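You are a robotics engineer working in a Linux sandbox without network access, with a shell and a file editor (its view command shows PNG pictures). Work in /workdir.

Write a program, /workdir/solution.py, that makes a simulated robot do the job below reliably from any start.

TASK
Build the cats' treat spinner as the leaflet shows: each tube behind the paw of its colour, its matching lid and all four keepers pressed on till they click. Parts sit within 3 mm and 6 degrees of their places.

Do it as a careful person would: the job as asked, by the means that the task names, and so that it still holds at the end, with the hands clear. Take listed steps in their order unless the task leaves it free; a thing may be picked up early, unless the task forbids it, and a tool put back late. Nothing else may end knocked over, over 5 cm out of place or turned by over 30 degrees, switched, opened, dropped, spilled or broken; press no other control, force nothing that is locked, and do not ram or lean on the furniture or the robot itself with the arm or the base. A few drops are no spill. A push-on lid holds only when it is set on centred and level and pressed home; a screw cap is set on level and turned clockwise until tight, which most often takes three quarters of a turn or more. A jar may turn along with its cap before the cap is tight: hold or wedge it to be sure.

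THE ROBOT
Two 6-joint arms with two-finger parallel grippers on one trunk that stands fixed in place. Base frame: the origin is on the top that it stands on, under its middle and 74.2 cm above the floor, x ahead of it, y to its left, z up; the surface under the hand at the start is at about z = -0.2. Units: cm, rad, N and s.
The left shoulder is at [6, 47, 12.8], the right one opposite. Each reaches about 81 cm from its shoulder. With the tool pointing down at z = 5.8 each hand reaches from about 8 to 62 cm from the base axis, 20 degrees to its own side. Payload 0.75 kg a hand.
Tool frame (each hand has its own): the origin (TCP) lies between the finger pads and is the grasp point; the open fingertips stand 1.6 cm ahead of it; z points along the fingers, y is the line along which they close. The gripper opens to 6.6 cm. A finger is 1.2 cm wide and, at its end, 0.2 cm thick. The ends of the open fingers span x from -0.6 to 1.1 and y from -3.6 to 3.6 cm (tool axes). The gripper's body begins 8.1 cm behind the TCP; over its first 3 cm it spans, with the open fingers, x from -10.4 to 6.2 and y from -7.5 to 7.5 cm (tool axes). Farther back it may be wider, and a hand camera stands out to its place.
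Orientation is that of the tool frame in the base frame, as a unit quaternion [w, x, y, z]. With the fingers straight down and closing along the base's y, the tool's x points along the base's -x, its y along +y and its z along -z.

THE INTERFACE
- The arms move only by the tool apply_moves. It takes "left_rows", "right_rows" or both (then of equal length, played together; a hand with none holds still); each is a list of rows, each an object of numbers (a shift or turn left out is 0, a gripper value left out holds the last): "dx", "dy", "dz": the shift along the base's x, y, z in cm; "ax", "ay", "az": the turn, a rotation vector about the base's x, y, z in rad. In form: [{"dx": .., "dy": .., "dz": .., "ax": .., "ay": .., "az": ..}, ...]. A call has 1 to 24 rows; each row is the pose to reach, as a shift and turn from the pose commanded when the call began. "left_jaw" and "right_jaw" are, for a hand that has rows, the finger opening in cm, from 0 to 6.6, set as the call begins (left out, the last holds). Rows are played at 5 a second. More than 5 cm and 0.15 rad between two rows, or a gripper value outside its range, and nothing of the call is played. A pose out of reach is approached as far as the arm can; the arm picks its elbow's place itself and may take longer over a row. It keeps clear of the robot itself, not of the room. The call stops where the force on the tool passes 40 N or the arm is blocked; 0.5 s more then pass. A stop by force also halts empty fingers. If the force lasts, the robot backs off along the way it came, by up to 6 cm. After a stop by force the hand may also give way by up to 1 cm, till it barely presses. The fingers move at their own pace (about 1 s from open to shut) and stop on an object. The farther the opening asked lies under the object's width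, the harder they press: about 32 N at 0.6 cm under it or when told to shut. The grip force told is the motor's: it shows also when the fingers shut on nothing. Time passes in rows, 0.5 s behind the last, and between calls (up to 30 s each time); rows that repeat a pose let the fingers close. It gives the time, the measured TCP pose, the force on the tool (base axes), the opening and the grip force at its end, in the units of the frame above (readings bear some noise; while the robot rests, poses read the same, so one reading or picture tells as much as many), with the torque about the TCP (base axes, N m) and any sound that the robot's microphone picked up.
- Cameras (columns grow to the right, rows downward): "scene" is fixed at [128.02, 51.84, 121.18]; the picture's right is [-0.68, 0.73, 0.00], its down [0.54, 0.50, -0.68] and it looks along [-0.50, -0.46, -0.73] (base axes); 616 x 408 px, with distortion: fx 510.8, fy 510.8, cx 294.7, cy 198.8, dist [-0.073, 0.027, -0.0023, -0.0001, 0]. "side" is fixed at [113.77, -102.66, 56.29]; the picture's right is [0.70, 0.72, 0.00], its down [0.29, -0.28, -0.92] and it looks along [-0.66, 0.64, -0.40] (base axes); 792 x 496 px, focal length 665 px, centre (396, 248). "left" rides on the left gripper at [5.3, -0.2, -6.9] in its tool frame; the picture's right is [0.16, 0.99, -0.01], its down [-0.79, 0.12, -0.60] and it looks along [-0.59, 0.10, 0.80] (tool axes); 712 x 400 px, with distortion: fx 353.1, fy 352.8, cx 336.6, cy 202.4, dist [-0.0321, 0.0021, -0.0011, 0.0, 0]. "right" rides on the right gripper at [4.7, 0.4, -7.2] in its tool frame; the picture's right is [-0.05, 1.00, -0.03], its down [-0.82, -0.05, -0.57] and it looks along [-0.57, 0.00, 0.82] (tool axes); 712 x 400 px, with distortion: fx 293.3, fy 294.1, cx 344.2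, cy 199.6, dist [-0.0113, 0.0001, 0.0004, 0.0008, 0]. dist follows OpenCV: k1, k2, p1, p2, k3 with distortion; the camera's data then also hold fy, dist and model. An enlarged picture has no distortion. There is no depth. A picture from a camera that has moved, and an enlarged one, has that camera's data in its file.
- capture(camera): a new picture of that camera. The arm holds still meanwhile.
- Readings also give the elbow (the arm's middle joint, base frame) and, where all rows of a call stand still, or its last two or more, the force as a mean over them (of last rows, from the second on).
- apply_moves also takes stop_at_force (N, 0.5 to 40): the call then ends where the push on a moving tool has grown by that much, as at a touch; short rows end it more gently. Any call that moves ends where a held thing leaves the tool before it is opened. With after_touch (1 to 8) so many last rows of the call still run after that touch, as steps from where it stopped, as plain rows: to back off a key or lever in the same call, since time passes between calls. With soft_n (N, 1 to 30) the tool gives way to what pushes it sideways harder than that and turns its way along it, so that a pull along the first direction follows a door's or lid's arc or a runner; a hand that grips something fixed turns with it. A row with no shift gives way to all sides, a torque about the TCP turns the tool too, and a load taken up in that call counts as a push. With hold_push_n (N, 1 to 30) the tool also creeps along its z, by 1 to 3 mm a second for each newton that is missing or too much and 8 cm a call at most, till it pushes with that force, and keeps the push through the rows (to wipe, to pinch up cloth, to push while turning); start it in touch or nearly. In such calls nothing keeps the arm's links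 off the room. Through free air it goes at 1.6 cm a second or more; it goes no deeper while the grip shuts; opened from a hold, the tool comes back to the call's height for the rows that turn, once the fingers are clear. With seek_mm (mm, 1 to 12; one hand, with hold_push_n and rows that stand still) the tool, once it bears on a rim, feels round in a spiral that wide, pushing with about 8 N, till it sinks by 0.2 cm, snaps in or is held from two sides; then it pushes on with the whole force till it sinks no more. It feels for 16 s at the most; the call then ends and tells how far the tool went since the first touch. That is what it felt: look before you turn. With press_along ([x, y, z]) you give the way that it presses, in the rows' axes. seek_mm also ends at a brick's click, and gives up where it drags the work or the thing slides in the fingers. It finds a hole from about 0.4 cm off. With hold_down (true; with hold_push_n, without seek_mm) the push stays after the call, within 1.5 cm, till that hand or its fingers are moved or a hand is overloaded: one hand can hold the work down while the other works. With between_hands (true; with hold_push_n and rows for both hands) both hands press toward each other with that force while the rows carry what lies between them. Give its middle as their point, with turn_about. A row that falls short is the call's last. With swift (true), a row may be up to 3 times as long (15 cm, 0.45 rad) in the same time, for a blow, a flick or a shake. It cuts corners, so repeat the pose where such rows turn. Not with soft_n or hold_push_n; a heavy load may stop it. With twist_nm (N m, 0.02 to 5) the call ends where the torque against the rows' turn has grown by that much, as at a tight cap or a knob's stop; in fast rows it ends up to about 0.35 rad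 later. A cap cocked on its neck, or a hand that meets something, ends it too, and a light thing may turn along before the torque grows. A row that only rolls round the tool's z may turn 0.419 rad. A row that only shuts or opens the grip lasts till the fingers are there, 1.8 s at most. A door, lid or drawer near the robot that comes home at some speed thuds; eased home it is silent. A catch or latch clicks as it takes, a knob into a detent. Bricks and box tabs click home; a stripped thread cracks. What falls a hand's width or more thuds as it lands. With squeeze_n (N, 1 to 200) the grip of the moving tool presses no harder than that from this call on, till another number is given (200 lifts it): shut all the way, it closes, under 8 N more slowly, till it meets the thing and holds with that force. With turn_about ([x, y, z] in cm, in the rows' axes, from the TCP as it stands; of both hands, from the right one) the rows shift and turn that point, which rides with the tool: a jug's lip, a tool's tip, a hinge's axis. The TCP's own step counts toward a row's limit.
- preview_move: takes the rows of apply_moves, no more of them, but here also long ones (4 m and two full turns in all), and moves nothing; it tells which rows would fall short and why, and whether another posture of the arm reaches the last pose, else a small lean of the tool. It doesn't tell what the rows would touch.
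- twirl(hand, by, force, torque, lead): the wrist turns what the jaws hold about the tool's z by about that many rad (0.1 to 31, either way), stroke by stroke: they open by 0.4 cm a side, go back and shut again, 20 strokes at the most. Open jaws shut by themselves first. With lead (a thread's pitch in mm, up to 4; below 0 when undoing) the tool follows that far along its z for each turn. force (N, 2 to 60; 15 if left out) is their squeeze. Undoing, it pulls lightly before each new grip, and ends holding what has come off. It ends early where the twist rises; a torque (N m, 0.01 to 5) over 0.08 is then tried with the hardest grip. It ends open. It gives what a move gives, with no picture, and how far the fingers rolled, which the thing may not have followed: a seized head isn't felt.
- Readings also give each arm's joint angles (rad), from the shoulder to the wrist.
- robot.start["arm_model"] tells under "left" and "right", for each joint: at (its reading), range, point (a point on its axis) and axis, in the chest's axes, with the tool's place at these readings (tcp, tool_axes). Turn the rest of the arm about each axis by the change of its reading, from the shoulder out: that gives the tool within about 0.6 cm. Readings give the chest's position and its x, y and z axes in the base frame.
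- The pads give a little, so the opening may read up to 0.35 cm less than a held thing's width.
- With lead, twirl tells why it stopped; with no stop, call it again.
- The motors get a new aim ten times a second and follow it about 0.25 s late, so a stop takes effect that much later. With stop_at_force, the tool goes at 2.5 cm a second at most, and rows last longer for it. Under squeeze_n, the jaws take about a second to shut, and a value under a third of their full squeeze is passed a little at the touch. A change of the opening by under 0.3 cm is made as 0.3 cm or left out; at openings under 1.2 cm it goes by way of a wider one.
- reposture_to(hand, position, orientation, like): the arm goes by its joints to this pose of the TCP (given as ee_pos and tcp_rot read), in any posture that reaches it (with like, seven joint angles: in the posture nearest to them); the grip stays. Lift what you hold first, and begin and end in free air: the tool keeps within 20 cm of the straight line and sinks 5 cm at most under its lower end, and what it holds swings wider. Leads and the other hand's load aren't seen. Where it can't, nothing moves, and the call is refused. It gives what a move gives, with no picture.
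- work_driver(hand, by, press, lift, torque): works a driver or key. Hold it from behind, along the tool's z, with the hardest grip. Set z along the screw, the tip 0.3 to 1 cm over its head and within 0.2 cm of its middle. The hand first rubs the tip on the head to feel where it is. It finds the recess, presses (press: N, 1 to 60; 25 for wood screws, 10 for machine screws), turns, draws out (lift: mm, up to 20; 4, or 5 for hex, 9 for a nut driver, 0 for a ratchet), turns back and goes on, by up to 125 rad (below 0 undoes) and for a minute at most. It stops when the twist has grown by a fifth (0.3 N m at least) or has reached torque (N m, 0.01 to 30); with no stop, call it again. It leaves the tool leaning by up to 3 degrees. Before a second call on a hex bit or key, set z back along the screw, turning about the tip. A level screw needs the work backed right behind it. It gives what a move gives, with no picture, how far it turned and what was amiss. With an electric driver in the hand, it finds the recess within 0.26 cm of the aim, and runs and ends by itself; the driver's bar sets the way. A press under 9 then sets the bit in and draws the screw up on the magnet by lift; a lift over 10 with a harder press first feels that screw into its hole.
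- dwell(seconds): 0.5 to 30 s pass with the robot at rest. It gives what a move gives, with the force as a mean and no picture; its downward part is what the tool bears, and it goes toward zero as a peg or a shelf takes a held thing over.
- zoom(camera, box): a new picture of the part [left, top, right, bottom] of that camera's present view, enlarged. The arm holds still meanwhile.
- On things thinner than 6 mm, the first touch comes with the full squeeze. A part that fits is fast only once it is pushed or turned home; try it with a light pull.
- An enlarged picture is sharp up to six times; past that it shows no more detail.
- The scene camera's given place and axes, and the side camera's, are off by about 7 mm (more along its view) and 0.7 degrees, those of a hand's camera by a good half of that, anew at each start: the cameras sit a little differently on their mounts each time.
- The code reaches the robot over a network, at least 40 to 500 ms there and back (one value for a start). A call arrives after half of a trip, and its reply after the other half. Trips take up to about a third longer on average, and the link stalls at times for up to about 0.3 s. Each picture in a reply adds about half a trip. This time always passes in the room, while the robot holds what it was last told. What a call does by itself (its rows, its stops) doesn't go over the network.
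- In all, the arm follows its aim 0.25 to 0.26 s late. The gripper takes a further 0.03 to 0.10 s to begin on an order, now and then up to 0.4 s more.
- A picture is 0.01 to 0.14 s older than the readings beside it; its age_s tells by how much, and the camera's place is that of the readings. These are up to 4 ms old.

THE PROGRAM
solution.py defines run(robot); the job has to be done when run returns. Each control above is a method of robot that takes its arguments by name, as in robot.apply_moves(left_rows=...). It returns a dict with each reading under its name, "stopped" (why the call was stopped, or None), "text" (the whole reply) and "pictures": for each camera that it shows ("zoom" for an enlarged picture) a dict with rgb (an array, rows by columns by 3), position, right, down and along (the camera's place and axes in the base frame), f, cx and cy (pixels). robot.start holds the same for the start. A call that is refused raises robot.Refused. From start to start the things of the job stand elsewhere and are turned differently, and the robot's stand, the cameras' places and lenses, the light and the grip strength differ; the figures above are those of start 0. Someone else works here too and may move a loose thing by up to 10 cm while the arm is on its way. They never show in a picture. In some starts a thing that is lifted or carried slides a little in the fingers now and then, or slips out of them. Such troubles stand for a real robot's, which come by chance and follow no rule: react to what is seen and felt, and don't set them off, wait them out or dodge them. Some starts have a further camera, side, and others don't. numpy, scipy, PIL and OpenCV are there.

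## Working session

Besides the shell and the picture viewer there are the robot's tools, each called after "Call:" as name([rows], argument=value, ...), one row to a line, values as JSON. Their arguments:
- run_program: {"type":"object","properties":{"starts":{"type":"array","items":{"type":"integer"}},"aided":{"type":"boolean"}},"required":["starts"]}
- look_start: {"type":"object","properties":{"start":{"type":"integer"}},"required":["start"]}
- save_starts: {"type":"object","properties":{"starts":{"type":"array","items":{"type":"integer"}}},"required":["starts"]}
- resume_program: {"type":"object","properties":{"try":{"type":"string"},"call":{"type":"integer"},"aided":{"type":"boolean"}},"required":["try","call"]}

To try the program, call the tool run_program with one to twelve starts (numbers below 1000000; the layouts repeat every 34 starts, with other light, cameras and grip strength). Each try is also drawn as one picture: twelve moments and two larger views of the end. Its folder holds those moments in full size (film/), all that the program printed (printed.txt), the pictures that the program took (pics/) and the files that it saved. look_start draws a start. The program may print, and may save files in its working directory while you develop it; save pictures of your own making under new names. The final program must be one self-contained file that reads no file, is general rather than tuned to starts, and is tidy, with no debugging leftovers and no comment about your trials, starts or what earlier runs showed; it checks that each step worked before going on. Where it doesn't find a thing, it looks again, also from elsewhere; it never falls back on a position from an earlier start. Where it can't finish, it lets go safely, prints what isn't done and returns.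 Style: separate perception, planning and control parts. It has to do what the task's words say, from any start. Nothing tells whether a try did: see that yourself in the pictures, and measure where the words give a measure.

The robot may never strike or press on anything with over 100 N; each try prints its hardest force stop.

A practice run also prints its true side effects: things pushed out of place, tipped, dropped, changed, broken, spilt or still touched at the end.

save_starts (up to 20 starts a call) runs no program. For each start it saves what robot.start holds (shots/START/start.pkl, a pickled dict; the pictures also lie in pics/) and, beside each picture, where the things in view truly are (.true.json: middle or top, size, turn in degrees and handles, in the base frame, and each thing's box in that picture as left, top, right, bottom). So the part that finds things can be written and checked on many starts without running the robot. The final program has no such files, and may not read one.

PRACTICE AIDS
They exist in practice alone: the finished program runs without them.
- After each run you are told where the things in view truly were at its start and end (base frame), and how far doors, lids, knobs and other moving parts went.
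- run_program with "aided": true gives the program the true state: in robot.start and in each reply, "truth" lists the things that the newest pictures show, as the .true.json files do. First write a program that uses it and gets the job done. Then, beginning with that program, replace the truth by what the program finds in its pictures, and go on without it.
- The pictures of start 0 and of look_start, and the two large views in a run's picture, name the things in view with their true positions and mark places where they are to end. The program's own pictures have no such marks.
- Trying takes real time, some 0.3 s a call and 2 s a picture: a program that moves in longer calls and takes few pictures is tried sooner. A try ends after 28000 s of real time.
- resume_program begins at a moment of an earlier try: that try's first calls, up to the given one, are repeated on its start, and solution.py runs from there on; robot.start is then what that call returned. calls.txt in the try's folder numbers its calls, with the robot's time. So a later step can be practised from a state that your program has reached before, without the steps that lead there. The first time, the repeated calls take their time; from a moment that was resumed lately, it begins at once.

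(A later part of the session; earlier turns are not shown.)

```bash
cd /workdir; ls; wc -l src/*; ls dev; ls runs | tail -20; df -h /workdir | tail -1
```

```text
data
dev
pics
runs
shots
solution.py
src
start0
view
    16 src/00_head.py
   275 src/10_geometry.py
    68 src/15_kinematics.py
   195 src/20_shapes.py
   284 src/30_vision.py
   175 src/35_robot_model.py
   452 src/40_scene.py
   505 src/50_planning.py
   141 src/60_drive.py
   243 src/70_skills.py
   200 src/80_job.py
  2554 total
DEV.py
__pycache__
armerr.py
armfit.py
build.py
built.py
dims.py
dims2.py
dims3.py
ed.py
exp.py
fake.py
hook.py
kin0.py
lib.py
load.py
log
mont.py
off.py
plot.py
sum
t_b.py
t_big.py
t_board.py
t_dbg.py
t_dbg2.py
t_parts.py
t_plan.py
t_quant.py
t_survey.py
t_tray.py
truth.py
x
019_start2022
020_start1001
020_start2022
021_start1001
021_start1002
021_start1003
021_start2022
022_start1001
022_start1002
023_start1001
024_start1020
024_start1023
024_start1025
024_start1026
025_start1020
025_start12
025_start15
025_start22
025_start28
025_start32
/dev/vda        252G   19G   63G  24% /
```

```bash
cd /workdir; cat src/00_head* src/10_geometry* src/15_kinematics* src/20_shapes*
```

```text
"""Builds the cats' treat spinner in the leaflet's order: uprights, tubes, keepers, lids.

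Perception fits edge models of the parts to the pictures of all cameras. Planning picks
a hand, a grasp and a free way for each part. Control guides the part by sight until it
is over its seat, then feels it in and presses it home. Units are cm, rad, N and s.
"""
import contextlib
import copy
import itertools
from dataclasses import dataclass

import cv2
import numpy as np
from scipy.ndimage import gaussian_filter1d
from scipy.spatial import ConvexHull
from scipy.spatial.transform import Rotation
# ======================================================================================
# Geometry
# ======================================================================================

X, Y, Z = np.eye(3)
DEG = np.pi / 180


def unit(vectors):
    return vectors / np.maximum(np.linalg.norm(vectors, axis=-1, keepdims=True), 1e-9)


def length(vectors):
    return np.linalg.norm(vectors, axis=-1)


def dots(a, b):
    return np.sum(a * b, axis=-1)


def wrap(angle, period=2 * np.pi):
    return (angle + period / 2) % period - period / 2


def ramp(value, zero, one):
    return np.clip((value - zero) / (one - zero), 0, 1)


def turn(vector):
    return cv2.Rodrigues(np.asarray(vector, float))[0]


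def turn_vector(matrix):
    return Rotation.from_matrix(matrix).as_rotvec()


def pose(place=(0, 0, 0), axes=None):
    result = np.eye(4)
    result[:3, 3] = place
    if axes is not None:
        result[:3, :3] = axes
    return result


def inverse(frame):
    return pose(-frame[:3, :3].T @ frame[:3, 3], frame[:3, :3].T)


def shifted(frame, shift):
    return pose(frame[:3, 3] + shift, frame[:3, :3])


def carry(frame, points):
    return np.asarray(points) @ frame[:3, :3].T + frame[:3, 3]


def from_twist(twist):
    return pose(twist[:3], turn(twist[3:6]))


def to_twist(frame):
    return np.r_[frame[:3, 3], turn_vector(frame[:3, :3])]


def difference(start, end):
    """The shift and turn, in base axes, that lead from one pose to another."""
    return np.r_[end[:3, 3] - start[:3, 3], turn_vector(end[:3, :3] @ start[:3, :3].T)]


def moved(frame, step):
    return pose(frame[:3, 3] + step[:3], turn(step[3:]) @ frame[:3, :3])


def heading(vector):
    return np.arctan2(vector[1], vector[0])


def lean(frame):
    return np.arccos(np.clip(frame[2, 2], -1, 1))


class Shape:
    """A rigid thing as convex solids and as short pieces of the edges that show on it.

    A piece of edge has a point, a direction, the normals of the two faces that meet in
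    it, the radius with which it is rounded, its length, a weight and the thing's tone.
    """

    def __init__(self, tone, step):
        self.tone, self.step = tone, step
        self.pieces, self.solids, self.skin = [], [], []

    def piece(self, point, along, faces, size, radius=0.0, weight=1.0, tone=None):
        tone = TONES.index(tone or self.tone)
        self.pieces.append(np.r_[point, along, faces[0], faces[1], radius, size, weight, tone])

    def line(self, start, end, faces, step=None, **style):
        start, span = np.array(start, float), np.subtract(end, start)
        count = max(1, round(length(span) / (step or self.step)))
        for share in (np.arange(count) + 0.5) / count:
            self.piece(start + share * span, unit(span), faces, length(span) / count, **style)

    def ring(self, centre, axis, radius, hole=False, arc=(0, 2 * np.pi), **style):
        """The rim of a disc or of a hole that faces along the axis."""
        first = X if abs(axis[0]) < 0.5 else Y
        second = np.cross(np.abs(axis), first)
        span = arc[1] - arc[0]
        count = max(round(span * radius / self.step), round(span * 1.6))
        for angle in arc[0] + span * (np.arange(count) + 0.5) / count:
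            out = np.cos(angle) * first + np.sin(angle) * second
            self.piece(centre + radius * out, np.cross(axis, out), (axis, -out if hole else out),
                       span * radius / count, **style)

    def outline(self, centre, size, corner=0.0, kind="rim", up=Z, **style):
        """A level rectangle with round corners: a rim, the rim of a hole or a print."""
        centre, half = np.array(centre, float), np.r_[size, 0] / 2
        for out in (X, Y, -X, -Y):
            along = np.cross(Z, out)
            reach = along * (abs(along @ half) - corner)
            side = {"rim": out, "hole": -out, "print": 0.01 * out - up}[kind]
            self.line(centre + out * half - reach, centre + out * half + reach, (up, side), **style)
            if corner and kind == "rim" and "radius" not in style:
                arc = (heading(out), heading(out) + np.pi / 2)
                self.ring(centre + (out + along) * (half - corner), up, corner, arc=arc, **style)

    def block(self, centre, size, axes=np.eye(3)):
        """A solid box without edges."""
        normals = np.r_[axes.T, -axes.T]
        self.solids.append(np.c_[normals, normals @ centre + np.tile(size, 2) / 2])
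        grid = [np.linspace(-side / 2, side / 2, 2 + int(side / (3 * self.step))) for side in size]
        self.skin.extend(centre + axes @ point for point in itertools.product(*grid))

    def hull(self, corners):
        """A convex solid without edges."""
        hull = ConvexHull(corners)
        self.solids.append(np.unique(hull.equations.round(6), axis=0) * (1, 1, 1, -1))
        self.skin.extend(np.array(corners, float))

    def box(self, centre, size, radius=0.0, **style):
        self.block(centre, np.array(size) - 0.6 * radius)
        half = np.array(size) / 2 - radius
        for along, first, second in ((X, Y, Z), (Y, Z, X), (Z, X, Y)):
            for a, b in itertools.product((first, -first), (second, -second)):
                middle = centre + (a + b) * half
                self.line(middle - along * half, middle + along * half, (a, b),
                          radius=radius, **style)

    def cylinder(self, start, end, radius, rims=(True, True), **style):
        start, end = np.array(start, float), np.array(end, float)
        axis = unit(end - start)
        first = X if abs(axis[0]) < 0.5 else Y
        round_about = np.array([turn(axis * k * np.pi / 6) @ first for k in range(12)])
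        for k in range(0, 12, 3):
            self.line(start, end, (round_about[k], round_about[k - 3]), radius=radius, **style)
        for shown, centre, out in zip(rims, (start, end), (-axis, axis)):
            if shown:
                self.ring(centre, out, radius, **style)
        walls = np.c_[round_about, round_about @ start + 0.975 * radius]
        self.solids.append(np.r_[walls, [np.r_[axis, axis @ end], np.r_[-axis, -axis @ start]]])
        for centre in np.linspace(start, end, 2 + int(length(end - start) / 2)):
            self.skin.extend(centre + radius * round_about[::1 if radius > 1 else 3])

    def finish(self):
        self.pieces = np.array(self.pieces).reshape(-1, 16)
        self.first_planes = np.cumsum([0] + [len(solid) for solid in self.solids[:-1]])
        self.planes = np.vstack(self.solids)
        self.skin = np.array(self.skin)
        self.low, self.high = self.skin.min(axis=0), self.skin.max(axis=0)
        return self

    def distance(self, points):
        """A lower bound on how far the points lie outside the thing."""
        gaps = points @ self.planes[:, :3].T - self.planes[:, 3]
        return np.maximum.reduceat(gaps, self.first_planes, axis=-1).min(axis=-1)

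    def hides(self, points, eye, margin):
        """Which of the points the thing, grown by the margin, hides from the eye."""
        gaps = self.planes[:, 3] + margin - points @ self.planes[:, :3].T
        rates = (eye - points) @ self.planes[:, :3].T
        shares = gaps / np.where(np.abs(rates) < 1e-9, 1e-9, rates)
        enter = np.maximum.reduceat(np.where(rates < 0, shares, 0), self.first_planes, axis=1)
        leave = np.minimum.reduceat(np.where(rates < 0, 1, shares), self.first_planes, axis=1)
        return np.any(np.maximum(enter, 0) < np.minimum(leave, 1), axis=1)


class Frame:
    """A pose within a parent frame, with what is believed of it ahead of the next look.

    The belief is a mean and a covariance over shift, turn (own axes) and relative size.
    """

    def __init__(self, local=None, parent=None):
        self.parent, self.size = parent, 1.0
        self.believe(np.eye(4) if local is None else local, 0, 0)

    def believe(self, local, shift, twist, size=0.0):
        """Sets the pose; the spreads of its shift and turn are given in the parent's axes."""
        self.local, self.mean, self.mean_size = local.copy(), local.copy(), self.size
        self.cov = np.zeros((7, 7))
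        for first, spread in ((0, shift), (3, twist)):
            root = local[:3, :3].T * spread
            self.cov[first:first + 3, first:first + 3] = root @ root.T
        self.cov[6, 6] = size ** 2
        self.cov += 1e-12 * np.eye(7)
        self.fitted_cov = self.cov.copy()

    def attach(self, parent, world):
        self.parent = parent
        self.believe(inverse(parent.world) @ world, 0, 0)

    def nudge(self, step):
        self.local = self.local @ from_twist(step)
        self.size *= np.exp(step[6])

    def offset(self):
        return np.r_[to_twist(inverse(self.mean) @ self.local), np.log(self.size / self.mean_size)]

    def lineage(self):
        return [self] + (self.parent.lineage() if self.parent else [])

    @property
    def world(self):
        return self.parent.world @ self.local if self.parent else self.local

    @property
    def place(self):
        return self.world[:3, 3]


class Body(Frame):
    """A frame with a shape.

    Its margin is how much it is grown where it hides others. Its gauge, if it has one, is
    the body whose size it shares.
    """

    def __init__(self, kind, shape, local=None, parent=None, size=1.0, margin=-0.04, gauge=None):
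        self.gauge = gauge
        super().__init__(local, parent)
        self.kind, self.shape, self.margin = kind, shape, margin
        self.size = self.mean_size = size

    @property
    def size(self):
        return (self.gauge or self).own_size

    @size.setter
    def size(self, size):
        self.own_size = size

    @property
    def centre(self):
        return carry(self.world, self.size * (self.shape.low + self.shape.high) / 2)

    def twin(self, local):
        return Body(self.kind, self.shape, local, self.parent, self.size, gauge=self.gauge)

    def resting(self, rest, spot, step):
        """Poses in which the body lies in this way on a spot, turned in steps of degrees."""
        local = pose(self.size * rest[:3, 3], rest[:3, :3])
        local[:2, 3] -= carry(local, self.size * (self.shape.low + self.shape.high) / 2)[:2]
        span = 360 / SYMMETRY[self.kind] if abs(rest[2, 2]) > 0.99 else 360
        return [pose(spot, turn(Z * angle * DEG)) @ local for angle in np.arange(0, span, step)]

    def skin(self):
        return carry(self.world, self.size * self.shape.skin)

    def own(self, points):
        return carry(inverse(self.world), points) / self.size

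    def distance(self, points):
        return self.size * self.shape.distance(self.own(points))

    def hides(self, points, eye):
        return self.shape.hides(self.own(points), self.own(eye), self.margin)
# ======================================================================================
# Kinematics
# ======================================================================================

SHOULDERS = {"left": np.array([6, 47, 12.81]), "right": np.array([6, -47, 12.81])}
WORK_CENTRE = 50 * X
READING_SIGNS = {"left": np.array([-1, 1, 1, -1, 1, -1]), "right": np.ones(6)}
LINKS = ((Z, 0 * Z), (Y, 5.955 * X + 30 * Z), (Y, 30 * Z), (Z, 0 * Z), (Y, 0 * Z), (Z, 19.977 * Z))
LEVERS = np.array([55, 55, 40, 20, 22, 12])
JOINT_RANGES = np.array([[-3.0, -1.75, 0.45, -3.0, 0.2, -3.0], [3.0, 1.21, 3.0, 3.0, 2.15, 3.0]])


def turns(axis, angles):
    cross, angles = np.cross(np.eye(3), axis), np.asarray(angles)[..., None, None]
    return np.eye(3) + np.sin(angles) * cross + (1 - np.cos(angles)) * (cross @ cross)


def link_poses(side, joints):
    """The pose of each link's far end, for one set of joint angles or for many."""
    frame, frames = pose(SHOULDERS[side]), []
    for (axis, span), angles in zip(LINKS, np.moveaxis(joints, -1, 0)):
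        link = np.tile(np.eye(4), np.shape(angles) + (1, 1))
        link[..., :3, :3] = turns(axis, angles)
        frame = frame @ link @ pose(span)
        frames.append(frame)
    return frames


def tool_pose(side, joints):
    return link_poses(side, joints)[-1]


def joint_rates(side, joints, point):
    """How a point of the hand shifts, and how the hand turns, with each joint."""
    frames = link_poses(side, joints)
    axes = np.array([frame[:3, :3] @ axis for frame, (axis, _) in zip(frames, LINKS)])
    pivots = np.array([carry(frame, -span) for frame, (_, span) in zip(frames, LINKS)])
    return np.c_[np.cross(axes, point - pivots), axes].T


def solve_joints(side, tools):
    """Joint angles for tool poses, with the elbow up; a pose too far off stretches the arm."""
    upper, fore, hand = (length(LINKS[k][1]) for k in (1, 2, 5))
    crook = np.arctan2(LINKS[1][1][0], LINKS[1][1][2])
    x, y, z = np.moveaxis(tools[..., :3, 3] - hand * tools[..., :3, 2] - SHOULDERS[side], -1, 0)
    cosine = (x * x + y * y + z * z - upper ** 2 - fore ** 2) / (2 * upper * fore)
    bend, waist = np.arccos(np.clip(cosine, -1, 1)), np.arctan2(y, x)
    pitch = (np.arctan2(np.hypot(x, y), z)
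             - np.arctan2(fore * np.sin(bend), upper + fore * np.cos(bend)))
    wrist = turns(Y, -pitch - bend) @ turns(Z, -waist) @ tools[..., :3, :3]
    return np.stack([waist, pitch - crook, bend + crook,
                     np.arctan2(wrist[..., 1, 2], wrist[..., 0, 2]),
                     np.arccos(np.clip(wrist[..., 2, 2], -1, 1)),
                     np.arctan2(wrist[..., 2, 1], -wrist[..., 2, 0])], axis=-1)


def joint_room(joints):
    """How far the joint that is nearest to an end of its range still is from it."""
    return np.minimum(joints - JOINT_RANGES[0], JOINT_RANGES[1] - joints).min(axis=-1)


def within_range(joints, room=0.0):
    return np.clip(joints, JOINT_RANGES[0] + room, JOINT_RANGES[1] - room)


def tilted_tool(place, azimuth, tilt):
    """A tool pose whose fingers point down and, by the tilt, toward the azimuth."""
    return pose(place, turns(Z, azimuth) @ turns(Y, np.pi - tilt))
# ======================================================================================
# The things: their shapes at size 1 (the kit's true size is measured on the board)
# ======================================================================================

COLOURS = ("teal", "orange", "yellow")
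WARM = COLOURS[1:]
TONES = ("any", "dim", "dark", "pale", "wood") + COLOURS
HUES = {  # the range of the hue in degrees, as it is in the shade, and the least saturation
    "wood": (-4, 44, 0.22), "teal": (115, 210, 0.25), "orange": (0, 33, 0.33),
    "yellow": (29, 66, 0.3)}

BOARD_SIZE, BOARD_TOP, SOCKET_FLOOR, PITCH, PAW_ROW = (27.0, 13.0), 2.6, 0.86, 7.0, -4.28
UPRIGHT_SIZE, SLOT_WIDTH, SLOT_DEPTH = (1.4, 3.6, 13.0), 0.95, 2.8
TUBE_RADIUS, TUBE_HEIGHT, AXLE_HEIGHT, PIN_RADIUS = 1.85, 10.0, 6.6, 0.4
CAP_SIZE, TONGUE_SIZE = (2.0, 4.2, 1.3), (1.2, 0.84, 1.6)
LID_RADIUS, LID_HEIGHT, LID_DEPTH = 2.23, 1.3, 0.95
TRAY_SIDE, TRAY_FLOOR = 29.0, 0.53


def board_shape():
    shape = Shape("wood", 0.6)
    for cut in ((0, 2, 0), (2, 0, 0), (0.8, 0.8, 0)):
        shape.block(Z * BOARD_TOP / 2, np.r_[BOARD_SIZE, BOARD_TOP] - cut)
    shape.outline(Z * BOARD_TOP, BOARD_SIZE, 1.3)
    for k in range(4):
        shape.outline(((k - 1.5) * PITCH, 0, BOARD_TOP), (1.5, 3.67), kind="hole", step=0.45)
    for k in range(3):
        shape.outline(((k - 1) * PITCH, PAW_ROW, BOARD_TOP + 0.02), (3.46, 3.46), 0.4,
                      kind="print", tone="pale")
    return shape.finish()


def upright_shape():
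    """The origin is under the foot; x runs through the slot."""
    shape = Shape("wood", 0.45)
    thick, wide, high = UPRIGHT_SIZE
    floor, bevel, prong = high - SLOT_DEPTH, 0.18, (wide - SLOT_WIDTH) / 2
    shape.block(Z * floor / 2, (thick, wide, floor))
    shape.outline((0, 0, 0), (thick, wide), up=-Z)
    for face in (X, -X):
        bottom = face * thick / 2 + Z * floor
        shape.line(bottom - Y * SLOT_WIDTH / 2, bottom + Y * SLOT_WIDTH / 2, (face, Z), step=0.3)
    for end in (Y, -Y):
        shape.block(end * (wide - prong) / 2 + Z * (floor + SLOT_DEPTH / 2 - 0.05),
                    (thick, prong, SLOT_DEPTH - 0.1))
        outer, inner = end * wide / 2 + Z * high, end * (SLOT_WIDTH / 2 + bevel) + Z * high
        shape.line(outer - X * thick / 2, outer + X * thick / 2, (end, Z), step=0.3)
        shape.line(inner - X * thick / 2, inner + X * thick / 2, (Z, unit(Z - end)), weight=0.5)
        for face in (X, -X):
            corner = face * (thick / 2 - 0.05) + end * (wide / 2 - 0.05)
            shape.line(corner, corner + Z * high, (face, end), radius=0.05)
            cheek = face * thick / 2 + end * SLOT_WIDTH / 2
            shape.line(cheek + Z * floor, cheek + Z * (high - bevel), (face, -end))
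            shape.line(inner + face * thick / 2, outer + face * thick / 2, (face, Z), step=0.3)
    return shape.finish()


def tube_shape(colour):
    """The origin is in the middle of the axle, which runs along x."""
    shape = Shape(colour, 0.45)
    mouth = Z * (TUBE_HEIGHT - AXLE_HEIGHT)
    shape.cylinder(-Z * AXLE_HEIGHT, mouth, TUBE_RADIUS)
    shape.ring(mouth, Z, 1.55, hole=True)
    shape.step = 0.28
    for out in (X, -X):
        shape.cylinder(out * TUBE_RADIUS, out * 2.65, 0.7, (False, True))
        shape.cylinder(out * 2.65, out * 3.45, PIN_RADIUS, (False, True), tone="any")
    return shape.finish()


def keeper_shape():
    """The origin is where the tongue leaves the cap; y runs along the cap."""
    shape = Shape("dark", 0.3)
    shape.box(Z * CAP_SIZE[2] / 2, CAP_SIZE, 0.32)
    shape.box(-Z * (TONGUE_SIZE[2] / 2 - 0.15), np.add(TONGUE_SIZE, 0.3 * Z), 0.2)
    return shape.finish()


def lid_shape(colour):
    """The origin is in the middle of the open underside."""
    shape = Shape(colour, 0.4)
    shape.cylinder((0, 0, 0), Z * (LID_HEIGHT - 0.08), LID_RADIUS, (False, False))
    shape.ring(Z * 0.02, -Z, LID_RADIUS - 0.05)
    shape.ring(Z * (LID_HEIGHT - 0.02), Z, LID_RADIUS - 0.05)
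    shape.ring(Z * LID_HEIGHT, Z, 0.63, hole=True)
    shape.ring(Z * 0, -Z, 1.98, hole=True)
    return shape.finish()


def tray_shape(holders):
    shape, side = Shape("wood", 1.2), TRAY_SIDE
    shape.block(Z * (TRAY_FLOOR - 0.1) / 2, (side - 0.3, side - 0.3, TRAY_FLOOR - 0.1))
    for out in (X, Y, -X, -Y):
        along = np.cross(Z, out)
        crest, half = out * (side / 2 - 0.28) + Z * 1.2, along * (side / 2 - 1)
        shape.block(out * (side / 2 - 0.28) + Z * 0.7, np.abs(0.4 * out + side * along) + Z * 1.4)
        for face in (out, -out):
            shape.line(crest - half, crest + half, (Z, face), radius=0.28, weight=0.25)
    if holders:
        for y in (-9.6, -3.2, 3.2, 9.6):
            for x, size in ((-5.55, (4.6, 2.4, 1.8)), (5.97, (1.9, 2.2, 1.6))):
                shape.box(np.array([x, y, 0.5 + size[2] / 2]), size, 0.1, weight=0.25)
    return shape.finish()


def leaflet_shape():
    """The origin is under the middle of the front edge; the leaflet faces along x."""
    shape = Shape("pale", 2.0)
    rise = np.array([-12.6, 0, 25.2])
    up, front = unit(rise), unit(np.cross(Y, rise))
    shape.hull([corner + 20 * out for corner in (0 * X, rise, -18.4 * X) for out in (Y, -Y)])
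    shape.line(rise - 20 * Y, rise + 20 * Y, (front, 0.01 * up - front))
    shape.line(0.2 * Z - 20 * Y, 0.2 * Z + 20 * Y, (front, -0.01 * up - front))
    for out in (Y, -Y):
        shape.line(20 * out, 20 * out + rise, (front, 0.01 * out - front))
    return shape.finish()


def basket_shape():
    shape, size = Shape("pale", 2.0), (29.5, 22.5)
    shape.block(Z * 4.6, np.r_[size, 9.2] - 0.1)
    shape.outline(Z * 9.2, size, 2.5, kind="print")
    shape.outline(Z * 0.3, size, 2.5, up=-Z, radius=0.0, weight=0.5)
    return shape.finish()


FINGER_TIP, WIDEST = 1.6, 6.6
PAD = 1.0 * Z


def finger_shape(side):
    """In tool axes, with the origin moved along y to the fingertip's inner face."""
    shape = Shape("dim", 0.25)
    mirror = np.array([1, side, 1])
    sections = (  # z, then x near the camera, x away from it and y of the inner and outer face
        (FINGER_TIP, (0.5, -0.5, 0.0), (0.5, -0.5, 0.15)),
        (-3.4, (2.05, -2.33, 0.5), (1.52, -2.0, 2.35)),
        (-4.9, (2.85, -2.85, 0.65), (2.75, -2.8, 2.8)),
        (-6.1, (2.8, -2.85, 0.75), (2.8, -2.85, 2.85)),
        (-7.6, (2.1, -2.1, 0.75), (2.1, -2.1, 2.85)))
    loops = [np.array([(face[k], face[2], z) for k in (0, 1) for face in faces]) * mirror
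             for z, *faces in sections]
    for front, back in zip(loops, loops[1:]):
        shape.hull(np.r_[front, back])
    between = np.linspace(loops[0], loops[1], 7)
    shape.skin.extend(between[1:-1].reshape(-1, 3))
    near_in, near_out, far_in, _ = loops[0]
    shape.line(near_out, between[4, 1], (unit(X + 0.3 * Z), unit(side * Y + 0.45 * Z)))
    shape.line(far_in, between[5, 2], (unit(0.3 * Z - X), -side * Y))
    shape.line(far_in, near_in, (Z, -side * Y), step=0.15)
    shape.line(near_in, near_out, (Z, X), step=0.1)
    return shape.finish()


def palm_shape(lens):
    """The rail, the housings, the wrist and the hand camera behind its lens, in tool axes."""
    shape = Shape("dark", 0.55)
    for centre, size in (((0, 0, -9.1), (4.4, 15, 3)), ((-0.6, 0, -12.2), (6, 5.4, 4)),
                         ((-7, 0, -12), (7, 5.4, 4.4)), ((0, 0, -18), (5.4, 5.6, 8))):
        shape.block(np.array(centre, float), size)
    shape.block(carry(lens, -1.45 * Z), (1.7, 1.7, 1.7), lens[:3, :3])
    return shape.finish()


def link_shape(root, end):
    """A link as a wedge between two sections, each given as least x, most x, half width and z."""
    shape = Shape("dark", 1.2)
    loops = [[(x, y * half, z) for x in (low, (low + high) / 2, high) for y in (-1, 0, 1)]
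             for low, high, half, z in (root, end)]
    shape.hull(np.vstack(loops))
    shape.skin.extend(np.linspace(*loops, 11)[1:-1].reshape(-1, 3))
    return shape.finish()


TRUNK = Body("trunk", link_shape((-10, 10, 12, 0), (-10, 10, 12, 70)))
LINK_SHAPES = {1: link_shape((-8, -4, 4.5, -32), (-7.5, 2.2, 5, 2.3)),
               2: link_shape((-2, 2, 4.8, -32), (-2.3, 2.3, 3, 2))}


def rest(height, axis=X, angle=0):
    return pose(height * Z, turn(axis * angle * DEG))


RESTS = {  # how each kind of part can lie on a floor: first as in the spinner, next on its side
    "upright": [rest(0), rest(0.7, Y, 90), rest(1.8, X, 90)],
    "tube": [rest(AXLE_HEIGHT), rest(TUBE_RADIUS, X, 90), rest(TUBE_HEIGHT - AXLE_HEIGHT, X, 180)],
    "keeper": [rest(TONGUE_SIZE[2]), rest(1.0, Y, 90), rest(1.35, X, 45), rest(1.3, X, 180),
               rest(2.1, X, 90)],
    "lid": [rest(0), rest(LID_RADIUS, X, 90), rest(LID_HEIGHT, X, 180)]}
PRESSED = ("keeper", "lid")
SYMMETRY = {"board": 1, "upright": 2, "tube": 2, "keeper": 2, "lid": 24}
KIT = {  # kind, shape and number of the parts that are laid out on each side of the board
    "right": [("upright", upright_shape(), 4), ("keeper", keeper_shape(), 4)],
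    "left": [(kind, shape(colour), 1) for kind, shape in (("tube", tube_shape), ("lid", lid_shape))
             for colour in COLOURS]}
```

```bash
cd /workdir; cat src/30_vision* src/35_robot_model*
```

```text
# ======================================================================================
# Perception: pictures, edges, searching and fitting
# ======================================================================================

def hue_saturation_value(rgb):
    """Bright light makes warm colours paler and yellower; the hue is corrected for that."""
    hsv = cv2.cvtColor(np.asarray(rgb, np.float32).reshape(1, -1, 3) / 255, cv2.COLOR_RGB2HSV)
    hue, saturation, value = np.moveaxis(hsv.reshape(np.shape(rgb)), -1, 0)
    return hue + 20 * (saturation - 1), saturation, value


def tone_match(rgb, tone):
    """How well colours fit a tone, from 0 to 1."""
    hue, saturation, value = hue_saturation_value(rgb)
    glare = ramp(value, 0.88, 0.99)
    if tone == "any":
        return np.ones_like(hue)
    if tone == "dim":
        return ramp(value, 0.85, 0.6)
    if tone == "dark":
        return ramp(saturation * value, 0.22, 0.12) * ramp(value, 0.85, 0.65)
    if tone == "pale":
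        return ramp(saturation, 0.45, 0.25) * ramp(value, 0.15, 0.3)
    low, high, least = HUES[tone]
    high, least = high + 12 * glare, least - 0.15 * glare
    outside = np.abs(wrap(hue - (low + high) / 2, 360)) - (high - low) / 2
    return ramp(outside, 6, 0) * ramp(saturation, least - 0.15, least)


class View:
    """A picture without distortion, its camera's frame and the robot's bodies that block it."""

    def __init__(self, picture, frame, blinds):
        self.frame, self.blinds = frame, blinds
        self.focal = np.array([picture["f"], picture.get("fy", picture["f"])])
        self.middle = np.array([picture["cx"], picture["cy"]]) - 0.5
        self.rgb = cv2.GaussianBlur(picture["rgb"].astype(np.float32), (0, 0), 0.9)
        self.extent = np.array(self.rgb.shape[1::-1])
        light = np.log(self.rgb + 50)
        self.slopes = [cv2.Scharr(light, -1, 1 - k, k, scale=1 / 32) for k in (0, 1)]
        self.grain = float(np.median(length(self.slopes[0][::3, ::3])))
        self.maps = {}
        DEV.tag(self)

    @property
    def world(self):
        return self.frame.world

    def project(self, points):
        seen = carry(inverse(self.world), points)
        depth = seen[..., 2]
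        return self.middle + self.focal * seen[..., :2] / np.maximum(depth, 0.5)[..., None], depth

    def shows(self, points, border=3):
        pixels, depth = self.project(points)
        inside = np.all((pixels > border) & (pixels < self.extent - 1 - border), axis=-1)
        return inside & (depth > 2)

    def colours(self, points):
        return sample(self.rgb, self.project(points)[0][None])[0]

    def strength(self, across, along):
        """From the colour slopes across and along a line, how much of an edge it is (0 to 1)."""
        edge = np.maximum(length(across) - 1.5 * length(along), 0) ** 2
        return edge / (edge + (0.01 + 2 * self.grain) ** 2)

    def edge_map(self, direction, reach):
        """Where there is an edge with this normal, in twelfths of pi, within reach pixels."""
        if direction not in self.maps:
            c, s = np.float32([np.cos(direction * np.pi / 12), np.sin(direction * np.pi / 12)])
            dx, dy = self.slopes
            self.maps[direction] = self.strength(c * dx + s * dy, c * dy - s * dx)
        if (direction, reach) not in self.maps:
            disc = cv2.getStructuringElement(cv2.MORPH_ELLIPSE, (reach | 1, reach | 1))
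            spread = cv2.GaussianBlur(cv2.dilate(self.maps[direction], disc), (0, 0), 0.4 * reach)
            self.maps[direction, reach] = spread - 0.5 * cv2.blur(spread, (8 * reach + 9,) * 2)
        return self.maps[direction, reach]

    def tone_map(self, tone):
        if tone not in self.maps:
            self.maps[tone] = (0.1 + 0.9 * tone_match(self.rgb, tone)).astype(np.float32)
        return self.maps[tone]


def sample(image, pixels):
    return cv2.remap(image, pixels.astype(np.float32), None, cv2.INTER_LINEAR,
                     borderMode=cv2.BORDER_REPLICATE)


class Trace:
    """The pieces of a body's edges that a view should show, and what it shows near them."""

    def __init__(self, view, body, screens, clip=True):
        self.view, self.body = view, body
        camera, world, pieces = view.world, body.world, body.shape.pieces
        points = carry(world, body.size * pieces[:, :3])
        along, first, second = (pieces[:, k:k + 3] @ world[:3, :3].T for k in (3, 6, 9))
        radius, size = body.size * pieces[:, 12], body.size * pieces[:, 13]
        to_eye = camera[:3, 3] - points
        square = to_eye - along * dots(to_eye, along)[:, None]
        facing = np.array([dots(first, unit(square)), dots(second, unit(square))])
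        crease = facing.min(axis=0) > 0
        side = np.cross(along, unit(square))
        side *= np.where(dots(side, first + second) < 0, -1, 1)[:, None]
        near = np.minimum(radius / length(square), 0.9)[:, None]
        graze = side * np.sqrt(1 - near ** 2) + unit(square) * near
        points = points + radius[:, None] * np.where(crease[:, None], unit(first + second), graze)
        keep = np.where(crease, (radius < 0.12) & (facing.min(axis=0) > 0.12),
                        facing.max(axis=0) > 0.05) & (length(square) > 0.25 * length(to_eye))
        if clip:
            keep &= view.shows(points)
        for screen in [*screens, *view.blinds]:
            if keep.any():
                keep[keep] = ~screen.hides(points[keep], camera[:3, 3])
        self.index = np.flatnonzero(keep)
        self.points, self.crease, self.side = points[keep], crease[keep], side[keep]
        self.tones = pieces[keep, 15].astype(int)
        self.pixels, depth = view.project(self.points)
        run = view.project(self.points + 0.01 * along[keep])[0] - self.pixels
        out = view.project(self.points + 0.01 * self.side)[0] - self.pixels
        self.along = unit(run)
        self.normal = self.along[:, ::-1] * (1, -1)
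        self.normal *= np.where(dots(self.normal, out) < 0, -1, 1)[:, None]
        self.span = 100 * length(run) * size[keep]
        self.zoom = view.focal[0] / depth
        self.weight = pieces[keep, 14] * np.where(self.crease, 0.6, 1) * ramp(self.span, 0, 2)
        self.noise = np.hypot(0.5, self.zoom * (0.015 + 0.5 * self.crease * radius[keep]))
        slope = np.c_[self.normal * view.focal, -dots(self.normal, self.pixels - view.middle)]
        self.slope = slope @ camera[:3, :3].T / depth[:, None]

    def __len__(self):
        return len(self.points)

    def jacobian(self, frame):
        """How the pieces move across their edges, in pixels, as the frame is nudged."""
        sign = (frame in self.body.lineage()) - (frame in self.view.frame.lineage())
        sized = frame is (self.body.gauge or self.body)
        if not sign and not sized:
            return np.zeros((len(self), 7))
        axes = frame.world[:3, :3]
        return np.c_[sign * self.slope @ axes,
                     sign * np.cross(self.points - frame.place, self.slope) @ axes,
                     sized * dots(self.points - self.body.place, self.slope)]

    def scan(self, reach):
        """Finds the edges across each piece: their strengths and offsets, pixel by pixel."""
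        view, steps = self.view, np.arange(-reach - 3, reach + 4)
        lines = self.pixels[:, None] + steps[:, None] * self.normal[:, None]
        stride = (np.clip(self.span, 3, 16)[:, None] * self.along)[:, None]
        taps = [lines + share * stride for share in (-0.4, -0.2, 0, 0.2, 0.4)]
        dx, dy = (np.mean([sample(slope, tap) for tap in taps], axis=0) for slope in view.slopes)
        nx, ny = self.normal.T[:, :, None, None]
        height = length(nx * dx + ny * dy)
        before, here, after = height[:, 2:-4], height[:, 3:-3], height[:, 4:-2]
        peak = (here > before) & (here >= after)
        vertex = 0.5 * (before - after) / np.minimum(before + after - 2 * here, -1e-9)
        self.offsets = steps[3:-3] + np.where(peak, vertex, 0)
        strongest = cv2.dilate(height, np.ones((1, 7)))[:, 3:-3]
        strength = view.strength(nx * dx + ny * dy, nx * dy - ny * dx)[:, 3:-3]
        self.peaks = peak * strength * ramp(here / (strongest + 1e-9), 0.15, 0.6)
        colours = sample(view.rgb, lines)
        for tone in np.unique(self.tones):
            rows = self.tones == tone
            match = tone_match(colours[rows], TONES[tone])
            self.peaks[rows] *= 0.1 + 0.9 * match[:, :-6]
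        self.reach = reach
        return self

    def support(self):
        """For each piece, how well an edge of the picture lies on it (0 to 1)."""
        return np.max(self.peaks * np.exp(-(self.offsets / (3 * self.noise[:, None])) ** 2), axis=1)


def trace_all(views, bodies, screens):
    traces = (Trace(view, body, screens) for view in views for body in bodies)
    return [trace for trace in traces if len(trace)]


def support(views, body, screens):
    """The share of a body's visible edges that the views bear out, and their summed weight."""
    traces = [trace.scan(6) for trace in trace_all(views, [body], screens)]
    seen = sum(trace.weight.sum() for trace in traces)
    return sum(trace.weight @ trace.support() for trace in traces) / max(seen, 1e-6), seen


def align(views, bodies, screens, frame, tries=1500):
    """Searches at random, within what is believed of a frame, for where its edges match."""
    traces = [trace for trace in trace_all(views, bodies, screens) if trace.jacobian(frame).any()]
    if not traces:
        return
    root, start = np.linalg.cholesky(frame.cov), frame.offset()
    jacobian = np.vstack([trace.jacobian(frame) for trace in traces])
    spread = length(jacobian @ root)
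    reach = int(np.clip(3.5 * spread.max(), 6, 150))
    peaks = np.vstack([trace.scan(reach).peaks for trace in traces])
    weight = np.concatenate([trace.weight for trace in traces])
    groups = np.repeat(np.arange(len(traces)), [len(trace) for trace in traces])
    chosen = slice(None, None, 1 + len(peaks) // 500)
    peaks, weight, groups, jacobian, spread = (
        values[chosen] for values in (peaks, weight, groups, jacobian, spread))
    weight *= min(1, 60 / weight.sum())
    random = np.random.default_rng(0)
    swarm = np.r_[[np.linalg.solve(root, start)], 1.2 * random.standard_normal((2 * tries, 7))]
    rows = np.arange(len(peaks)) * peaks.shape[1]
    for heat in (0.35, 0.25, 0.17, 0.11, 0.07, 0.04):
        merit = np.zeros(peaks.shape, np.float32)
        for group in np.unique(groups):
            blur = max(1.2, 0.8 * heat * np.median(spread[groups == group]))
            near = gaussian_filter1d(peaks[groups == group], blur, mode="constant") * 2.5 * blur
            merit[groups == group] = np.log(0.2 + np.minimum(near, 1))
        moves = ((swarm @ root.T - start) @ jacobian.T + reach + 0.5).astype(int)
        scores = merit.ravel()[rows + np.clip(moves, 0, 2 * reach)] @ weight
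        best = swarm[np.argsort(0.5 * dots(swarm, swarm) - scores)[:tries // 40]]
        brood = np.repeat(best, 40, axis=0)
        scatter = heat * random.uniform(0.2, 1.5, (len(brood), 1))
        swarm = np.r_[best, brood + scatter * random.standard_normal(brood.shape)]
    frame.nudge(root @ best[0] - start)


def refine(views, bodies, screens, frames, widths=(4.0, 2.0, 1.2)):
    """Adjusts the frames together, by robust least squares, so that the edges meet."""
    prior = np.zeros((7 * len(frames),) * 2)
    for k, frame in enumerate(frames):
        prior[7 * k:7 * k + 7, 7 * k:7 * k + 7] = np.linalg.inv(frame.cov)
    stiffness = prior
    for width in widths:
        traces = [trace.scan(int(4 * width + 2)) for trace in trace_all(views, bodies, screens)]
        if not traces:
            break
        jacobian = np.vstack([np.hstack([t.jacobian(frame) for frame in frames]) for t in traces])
        peaks, offsets, noise, weight = (
            np.concatenate([getattr(trace, name) for trace in traces])
            for name in ("peaks", "offsets", "noise", "weight"))
        start = np.concatenate([frame.offset() for frame in frames])
        step, rows = np.zeros(len(start)), np.arange(len(peaks))
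        for narrowing in (1.3, 1.0, 0.8, 0.7):
            miss = (offsets - (jacobian @ step)[:, None]) / (width * narrowing * noise[:, None])
            pull = peaks / (1 + 0.5 * miss ** 2) ** 2
            best = pull.argmax(axis=1)
            weighted = jacobian.T * (0.3 * weight * pull[rows, best] / noise ** 2)
            stiffness = prior + weighted @ jacobian
            step = np.linalg.solve(stiffness, weighted @ offsets[rows, best] - prior @ start)
        for frame, part in zip(frames, step.reshape(-1, 7)):
            frame.nudge(part)
    cov = np.linalg.inv(stiffness)
    for k, frame in enumerate(frames):
        frame.fitted_cov = cov[7 * k:7 * k + 7, 7 * k:7 * k + 7]


def sweep(views, body, poses, reach, step, count):
    """Slides a body in each of the poses over a level square; gives the best (score, pose)."""
    cells = 2 * int(reach / step) + 1
    level = body.parent.world[:3, :3]
    across = step * level[:, :2]
    corner = -(cells // 2) * across.sum(axis=1)
    flags = cv2.INTER_NEAREST | cv2.WARP_INVERSE_MAP
    scores = np.zeros((len(poses), cells, cells), np.float32)
    for score, local in zip(scores, poses):
        body.local, total = local, 1e-6
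        for view in views:
            trace, camera = Trace(view, body, [body], clip=False), view.world
            lens = np.c_[np.r_[np.diag(view.focal), [[0, 0]]], np.r_[view.middle, 1]]
            lens = lens @ camera[:3, :3].T
            slack = max(2, round(1.2 * step * view.focal[0] / view.project(body.place)[1]))
            directions = np.round(heading(trace.normal.T) * 12 / np.pi).astype(int) % 12
            for k in range(0, len(trace), 1 + len(trace) // 70):
                on_edge = trace.points[k] + corner - camera[:3, 3]
                within = on_edge - trace.side[k] * (1.5 + 0.6 * slack) / trace.zoom[k]
                edge, tone = (
                    cv2.warpPerspective(image, lens @ np.c_[across, point], (cells, cells),
                                        flags=flags)
                    for image, point in ((view.edge_map(directions[k], slack), on_edge),
                                         (view.tone_map(TONES[trace.tones[k]]), within)))
                score += trace.weight[k] * edge * tone
                total += trace.weight[k]
        score /= total
    best = scores.max(axis=0)
    rows, columns = np.nonzero(best >= cv2.dilate(best, np.ones((5, 5))))
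    found = []
    for k in np.argsort(-best[rows, columns])[:count]:
        row, column = rows[k], columns[k]
        shift = step * np.array([column - cells // 2, row - cells // 2, 0])
        found.append((best[row, column], shifted(poses[scores[:, row, column].argmax()], shift)))
    return found
# ======================================================================================
# Perception: the robot's cameras and hands
# ======================================================================================

def camera_pose(picture):
    axes = np.c_[picture["right"], picture["down"], picture["along"]]
    return pose(picture["position"], Rotation.from_matrix(axes).as_matrix())


class Camera(Frame):
    def __init__(self, robot, name, parent=None):
        self.robot, self.name, self.data = robot, name, robot.start["pictures"][name]
        self.extent = np.array(self.data["rgb"].shape[1::-1], float)
        super().__init__(camera_pose(self.data), parent)

    def pixels(self, points):
        seen = carry(inverse(self.world), points)
        rays = seen[:, :2] / np.maximum(seen[:, 2:], 1)
        rays *= 1 + self.data.get("dist", [0])[0] * np.minimum(dots(rays, rays), 0.6)[:, None]
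        return self.data["f"] * rays + (self.data["cx"], self.data["cy"])

    def covers(self, points):
        return np.all(np.abs(self.pixels(points) - self.extent / 2) < self.extent / 2 - 15, axis=1)

    def view(self, points=None, blinds=()):
        """Takes a picture, enlarged as far as it still holds the points."""
        extent = self.extent
        box = np.r_[0, 0, extent]
        if points is not None:
            pixels = np.clip(self.pixels(points), 0, extent)
            low, high = pixels.min(axis=0), pixels.max(axis=0)
            half = extent / 2 * max(*(high - low) / extent, 1 / 6)
            middle = np.clip((low + high) / 2, half, extent - half)
            box = np.r_[middle - half, middle + half]
        reply = self.robot.zoom(camera=self.name, box=box.round(1).tolist())
        return View(reply["pictures"]["zoom"], self, blinds)


class PoseErrors:
    """Learns, as a Gaussian process over postures, how far a tool lies from its reading."""

    JOINT_OFFSETS = np.repeat((0.007, 0.04), 3)
    STAND_OFFSETS = np.repeat((1.0, 0.008), 3)
    MOUNT_OFFSETS = np.repeat((0.2, 0.004), 3)
    SCALE_ERROR = 0.012
    DRIFT = np.diag([0.08] * 3 + [0.003] * 3) ** 2
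    JITTER = np.diag([0.04] * 3 + [0.002] * 3) ** 2

    def __init__(self, side):
        self.side, self.seen, self.errors = side, np.zeros((0, 6)), np.zeros(0)
        self.bases, self.kernel = np.zeros((0, 19)), np.zeros((0, 0))
        self.inverse_kernel = self.kernel
        self.offsets, self.stand, self.mount, self.scale = np.zeros(6), pose(), pose(), 0.0

    def relate(self, joints):
        """The posture's basis, and its error's covariance with itself and with those seen."""
        tool = tool_pose(self.side, joints)
        place, axes = tool[:3, 3], tool[:3, :3]
        stand = np.eye(6)
        stand[:3, 3:] = np.cross(np.eye(3), place - WORK_CENTRE).T
        basis = np.c_[joint_rates(self.side, joints, place) * self.JOINT_OFFSETS,
                      stand * self.STAND_OFFSETS, np.kron(np.eye(2), axes) * self.MOUNT_OFFSETS,
                      np.r_[place - WORK_CENTRE, 0, 0, 0] * self.SCALE_ERROR]
        nearness = np.exp(-(length(self.seen - joints) / 0.4) ** 2)
        return (basis, basis @ basis.T + self.DRIFT + self.JITTER,
                basis @ self.bases.T + np.kron(nearness, self.DRIFT).reshape(6, -1))

    def expect(self, joints):
        _, own, shared = self.relate(joints)
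        gain = shared @ self.inverse_kernel
        return gain @ self.errors, own - gain @ shared.T

    def learn(self, joints, error, cov):
        basis, own, shared = self.relate(joints)
        self.seen, self.errors = np.r_[self.seen, [joints]], np.r_[self.errors, error]
        self.bases = np.r_[self.bases, basis]
        self.kernel = np.block([[self.kernel, shared.T], [shared, own + cov]])
        self.inverse_kernel = np.linalg.inv(self.kernel)
        amounts = self.inverse_kernel @ self.errors @ self.bases
        joint, stand, mount = amounts[:18].reshape(3, 6)
        self.offsets, self.scale = joint * self.JOINT_OFFSETS, amounts[18] * self.SCALE_ERROR
        self.stand = pose(WORK_CENTRE) @ from_twist(stand * self.STAND_OFFSETS) @ pose(-WORK_CENTRE)
        self.mount = from_twist(mount * self.MOUNT_OFFSETS)

    def tools(self, postures):
        """The true tool poses at many joint readings, by the steady part of the errors."""
        tools = self.stand @ tool_pose(self.side, postures + self.offsets) @ self.mount
        tools[..., :3, 3] += self.scale * (tools[..., :3, 3] - WORK_CENTRE)
        return tools

    def postures(self, tools):
        """The joint readings for many true tool poses, by the steady part of the errors."""
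        tools = inverse(self.stand) @ tools @ inverse(self.mount)
        tools[..., :3, 3] -= self.scale * (tools[..., :3, 3] - WORK_CENTRE)
        return solve_joints(self.side, tools) - self.offsets


class Hand:
    """What is known of one arm: its readings, its true pose and what it holds."""

    def __init__(self, robot, side):
        self.side, self.errors, self.tool, self.held = side, PoseErrors(side), Frame(), None
        self.grip = Frame(pose(PAD), self.tool)
        self.fingers = [Body("finger", finger_shape(sign), parent=self.tool, margin=0.1)
                        for sign in (1, -1)]
        self.links = {k: Body("link", shape) for k, shape in LINK_SHAPES.items()}
        self.read(robot.start)
        self.camera = Camera(robot, side, self.tool)
        self.camera.believe(inverse(self.reading) @ self.camera.local, 0.4, 0.006)
        self.palm = Body("palm", palm_shape(self.camera.local), parent=self.tool)

    @property
    def bodies(self):
        return [*self.fingers, self.palm, *self.links.values()]

    def read(self, reply):
        place, rotation, self.width = (
            reply[f"{self.side}_{name}"] for name in ("ee_pos", "tcp_rot", "grip_width"))
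        self.reading = pose(place, Rotation.from_quat(np.roll(rotation, -1)).as_matrix())
        self.joints = solve_joints(self.side, self.reading)
        for finger, sign in zip(self.fingers, (1, -1)):
            finger.local = pose(sign * self.width / 2 * Y)
        frames = link_poses(self.side, self.joints)
        for k, link in self.links.items():
            link.local = frames[k]
        self.predict()

    def predict(self):
        error, cov = self.errors.expect(self.joints)
        self.tool.believe(moved(self.reading, error), 0, 0)
        axes = np.kron(np.eye(2), self.tool.local[:3, :3])
        self.tool.cov[:6, :6] = axes.T @ cov @ axes

    def learn(self):
        """Takes the tool's pose, as just fitted to the pictures, into the model of errors."""
        axes = np.kron(np.eye(2), self.tool.local[:3, :3])
        self.errors.learn(self.joints, difference(self.reading, self.tool.local),
                          2 * axes @ self.tool.fitted_cov[:6, :6] @ axes.T)

    def frozen(self):
        """A copy that stays as the hand is now, so that its pose can be fitted later."""
        twin = copy.copy(self)
        twin.tool, twin.camera, *twin.fingers = map(copy.copy, [self.tool, self.camera, *self.fingers])
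        for frame in [twin.camera, *twin.fingers]:
            frame.parent = twin.tool
        return twin

    def joints_for(self, tool):
        """The joint readings at which the tool truly has this pose."""
        joints = self.errors.postures(tool)
        for _ in range(2):
            joints = solve_joints(self.side, moved(tool, -self.errors.expect(joints)[0]))
        return joints

    def finger_view(self):
        """A picture by the hand's camera, with the fingers as they are now."""
        return self.camera.view(), [copy.copy(finger) for finger in self.fingers]

    def fit_camera(self, fingers):
        """Finds how the camera sits on its bracket, given the fingers in each of some views."""
        camera, trials, views = self.camera, [], list(fingers)
        for view in views:
            camera.local = camera.mean
            align([view], fingers[view], [], camera, 6000)
            refine([view], fingers[view], [], [camera], (6.0, 3.0, 1.5))
            shares = [support([each], finger, [])[0] for each in views for finger in fingers[each]]
            trials.append((np.mean(shares), camera.local))
        share, camera.local = max(trials, key=lambda trial: trial[0])
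        DEV.note('camera', self.side, np.array([t[0] for t in trials]), camera.offset()[:3])
        if share > 0.6:
            for view in views:
                refine([view], fingers[view], [], [camera], (3.0, 1.5))
                camera.mean, camera.cov = camera.local, camera.fitted_cov
            self.palm.shape = palm_shape(camera.local)
        return share > 0.6
```

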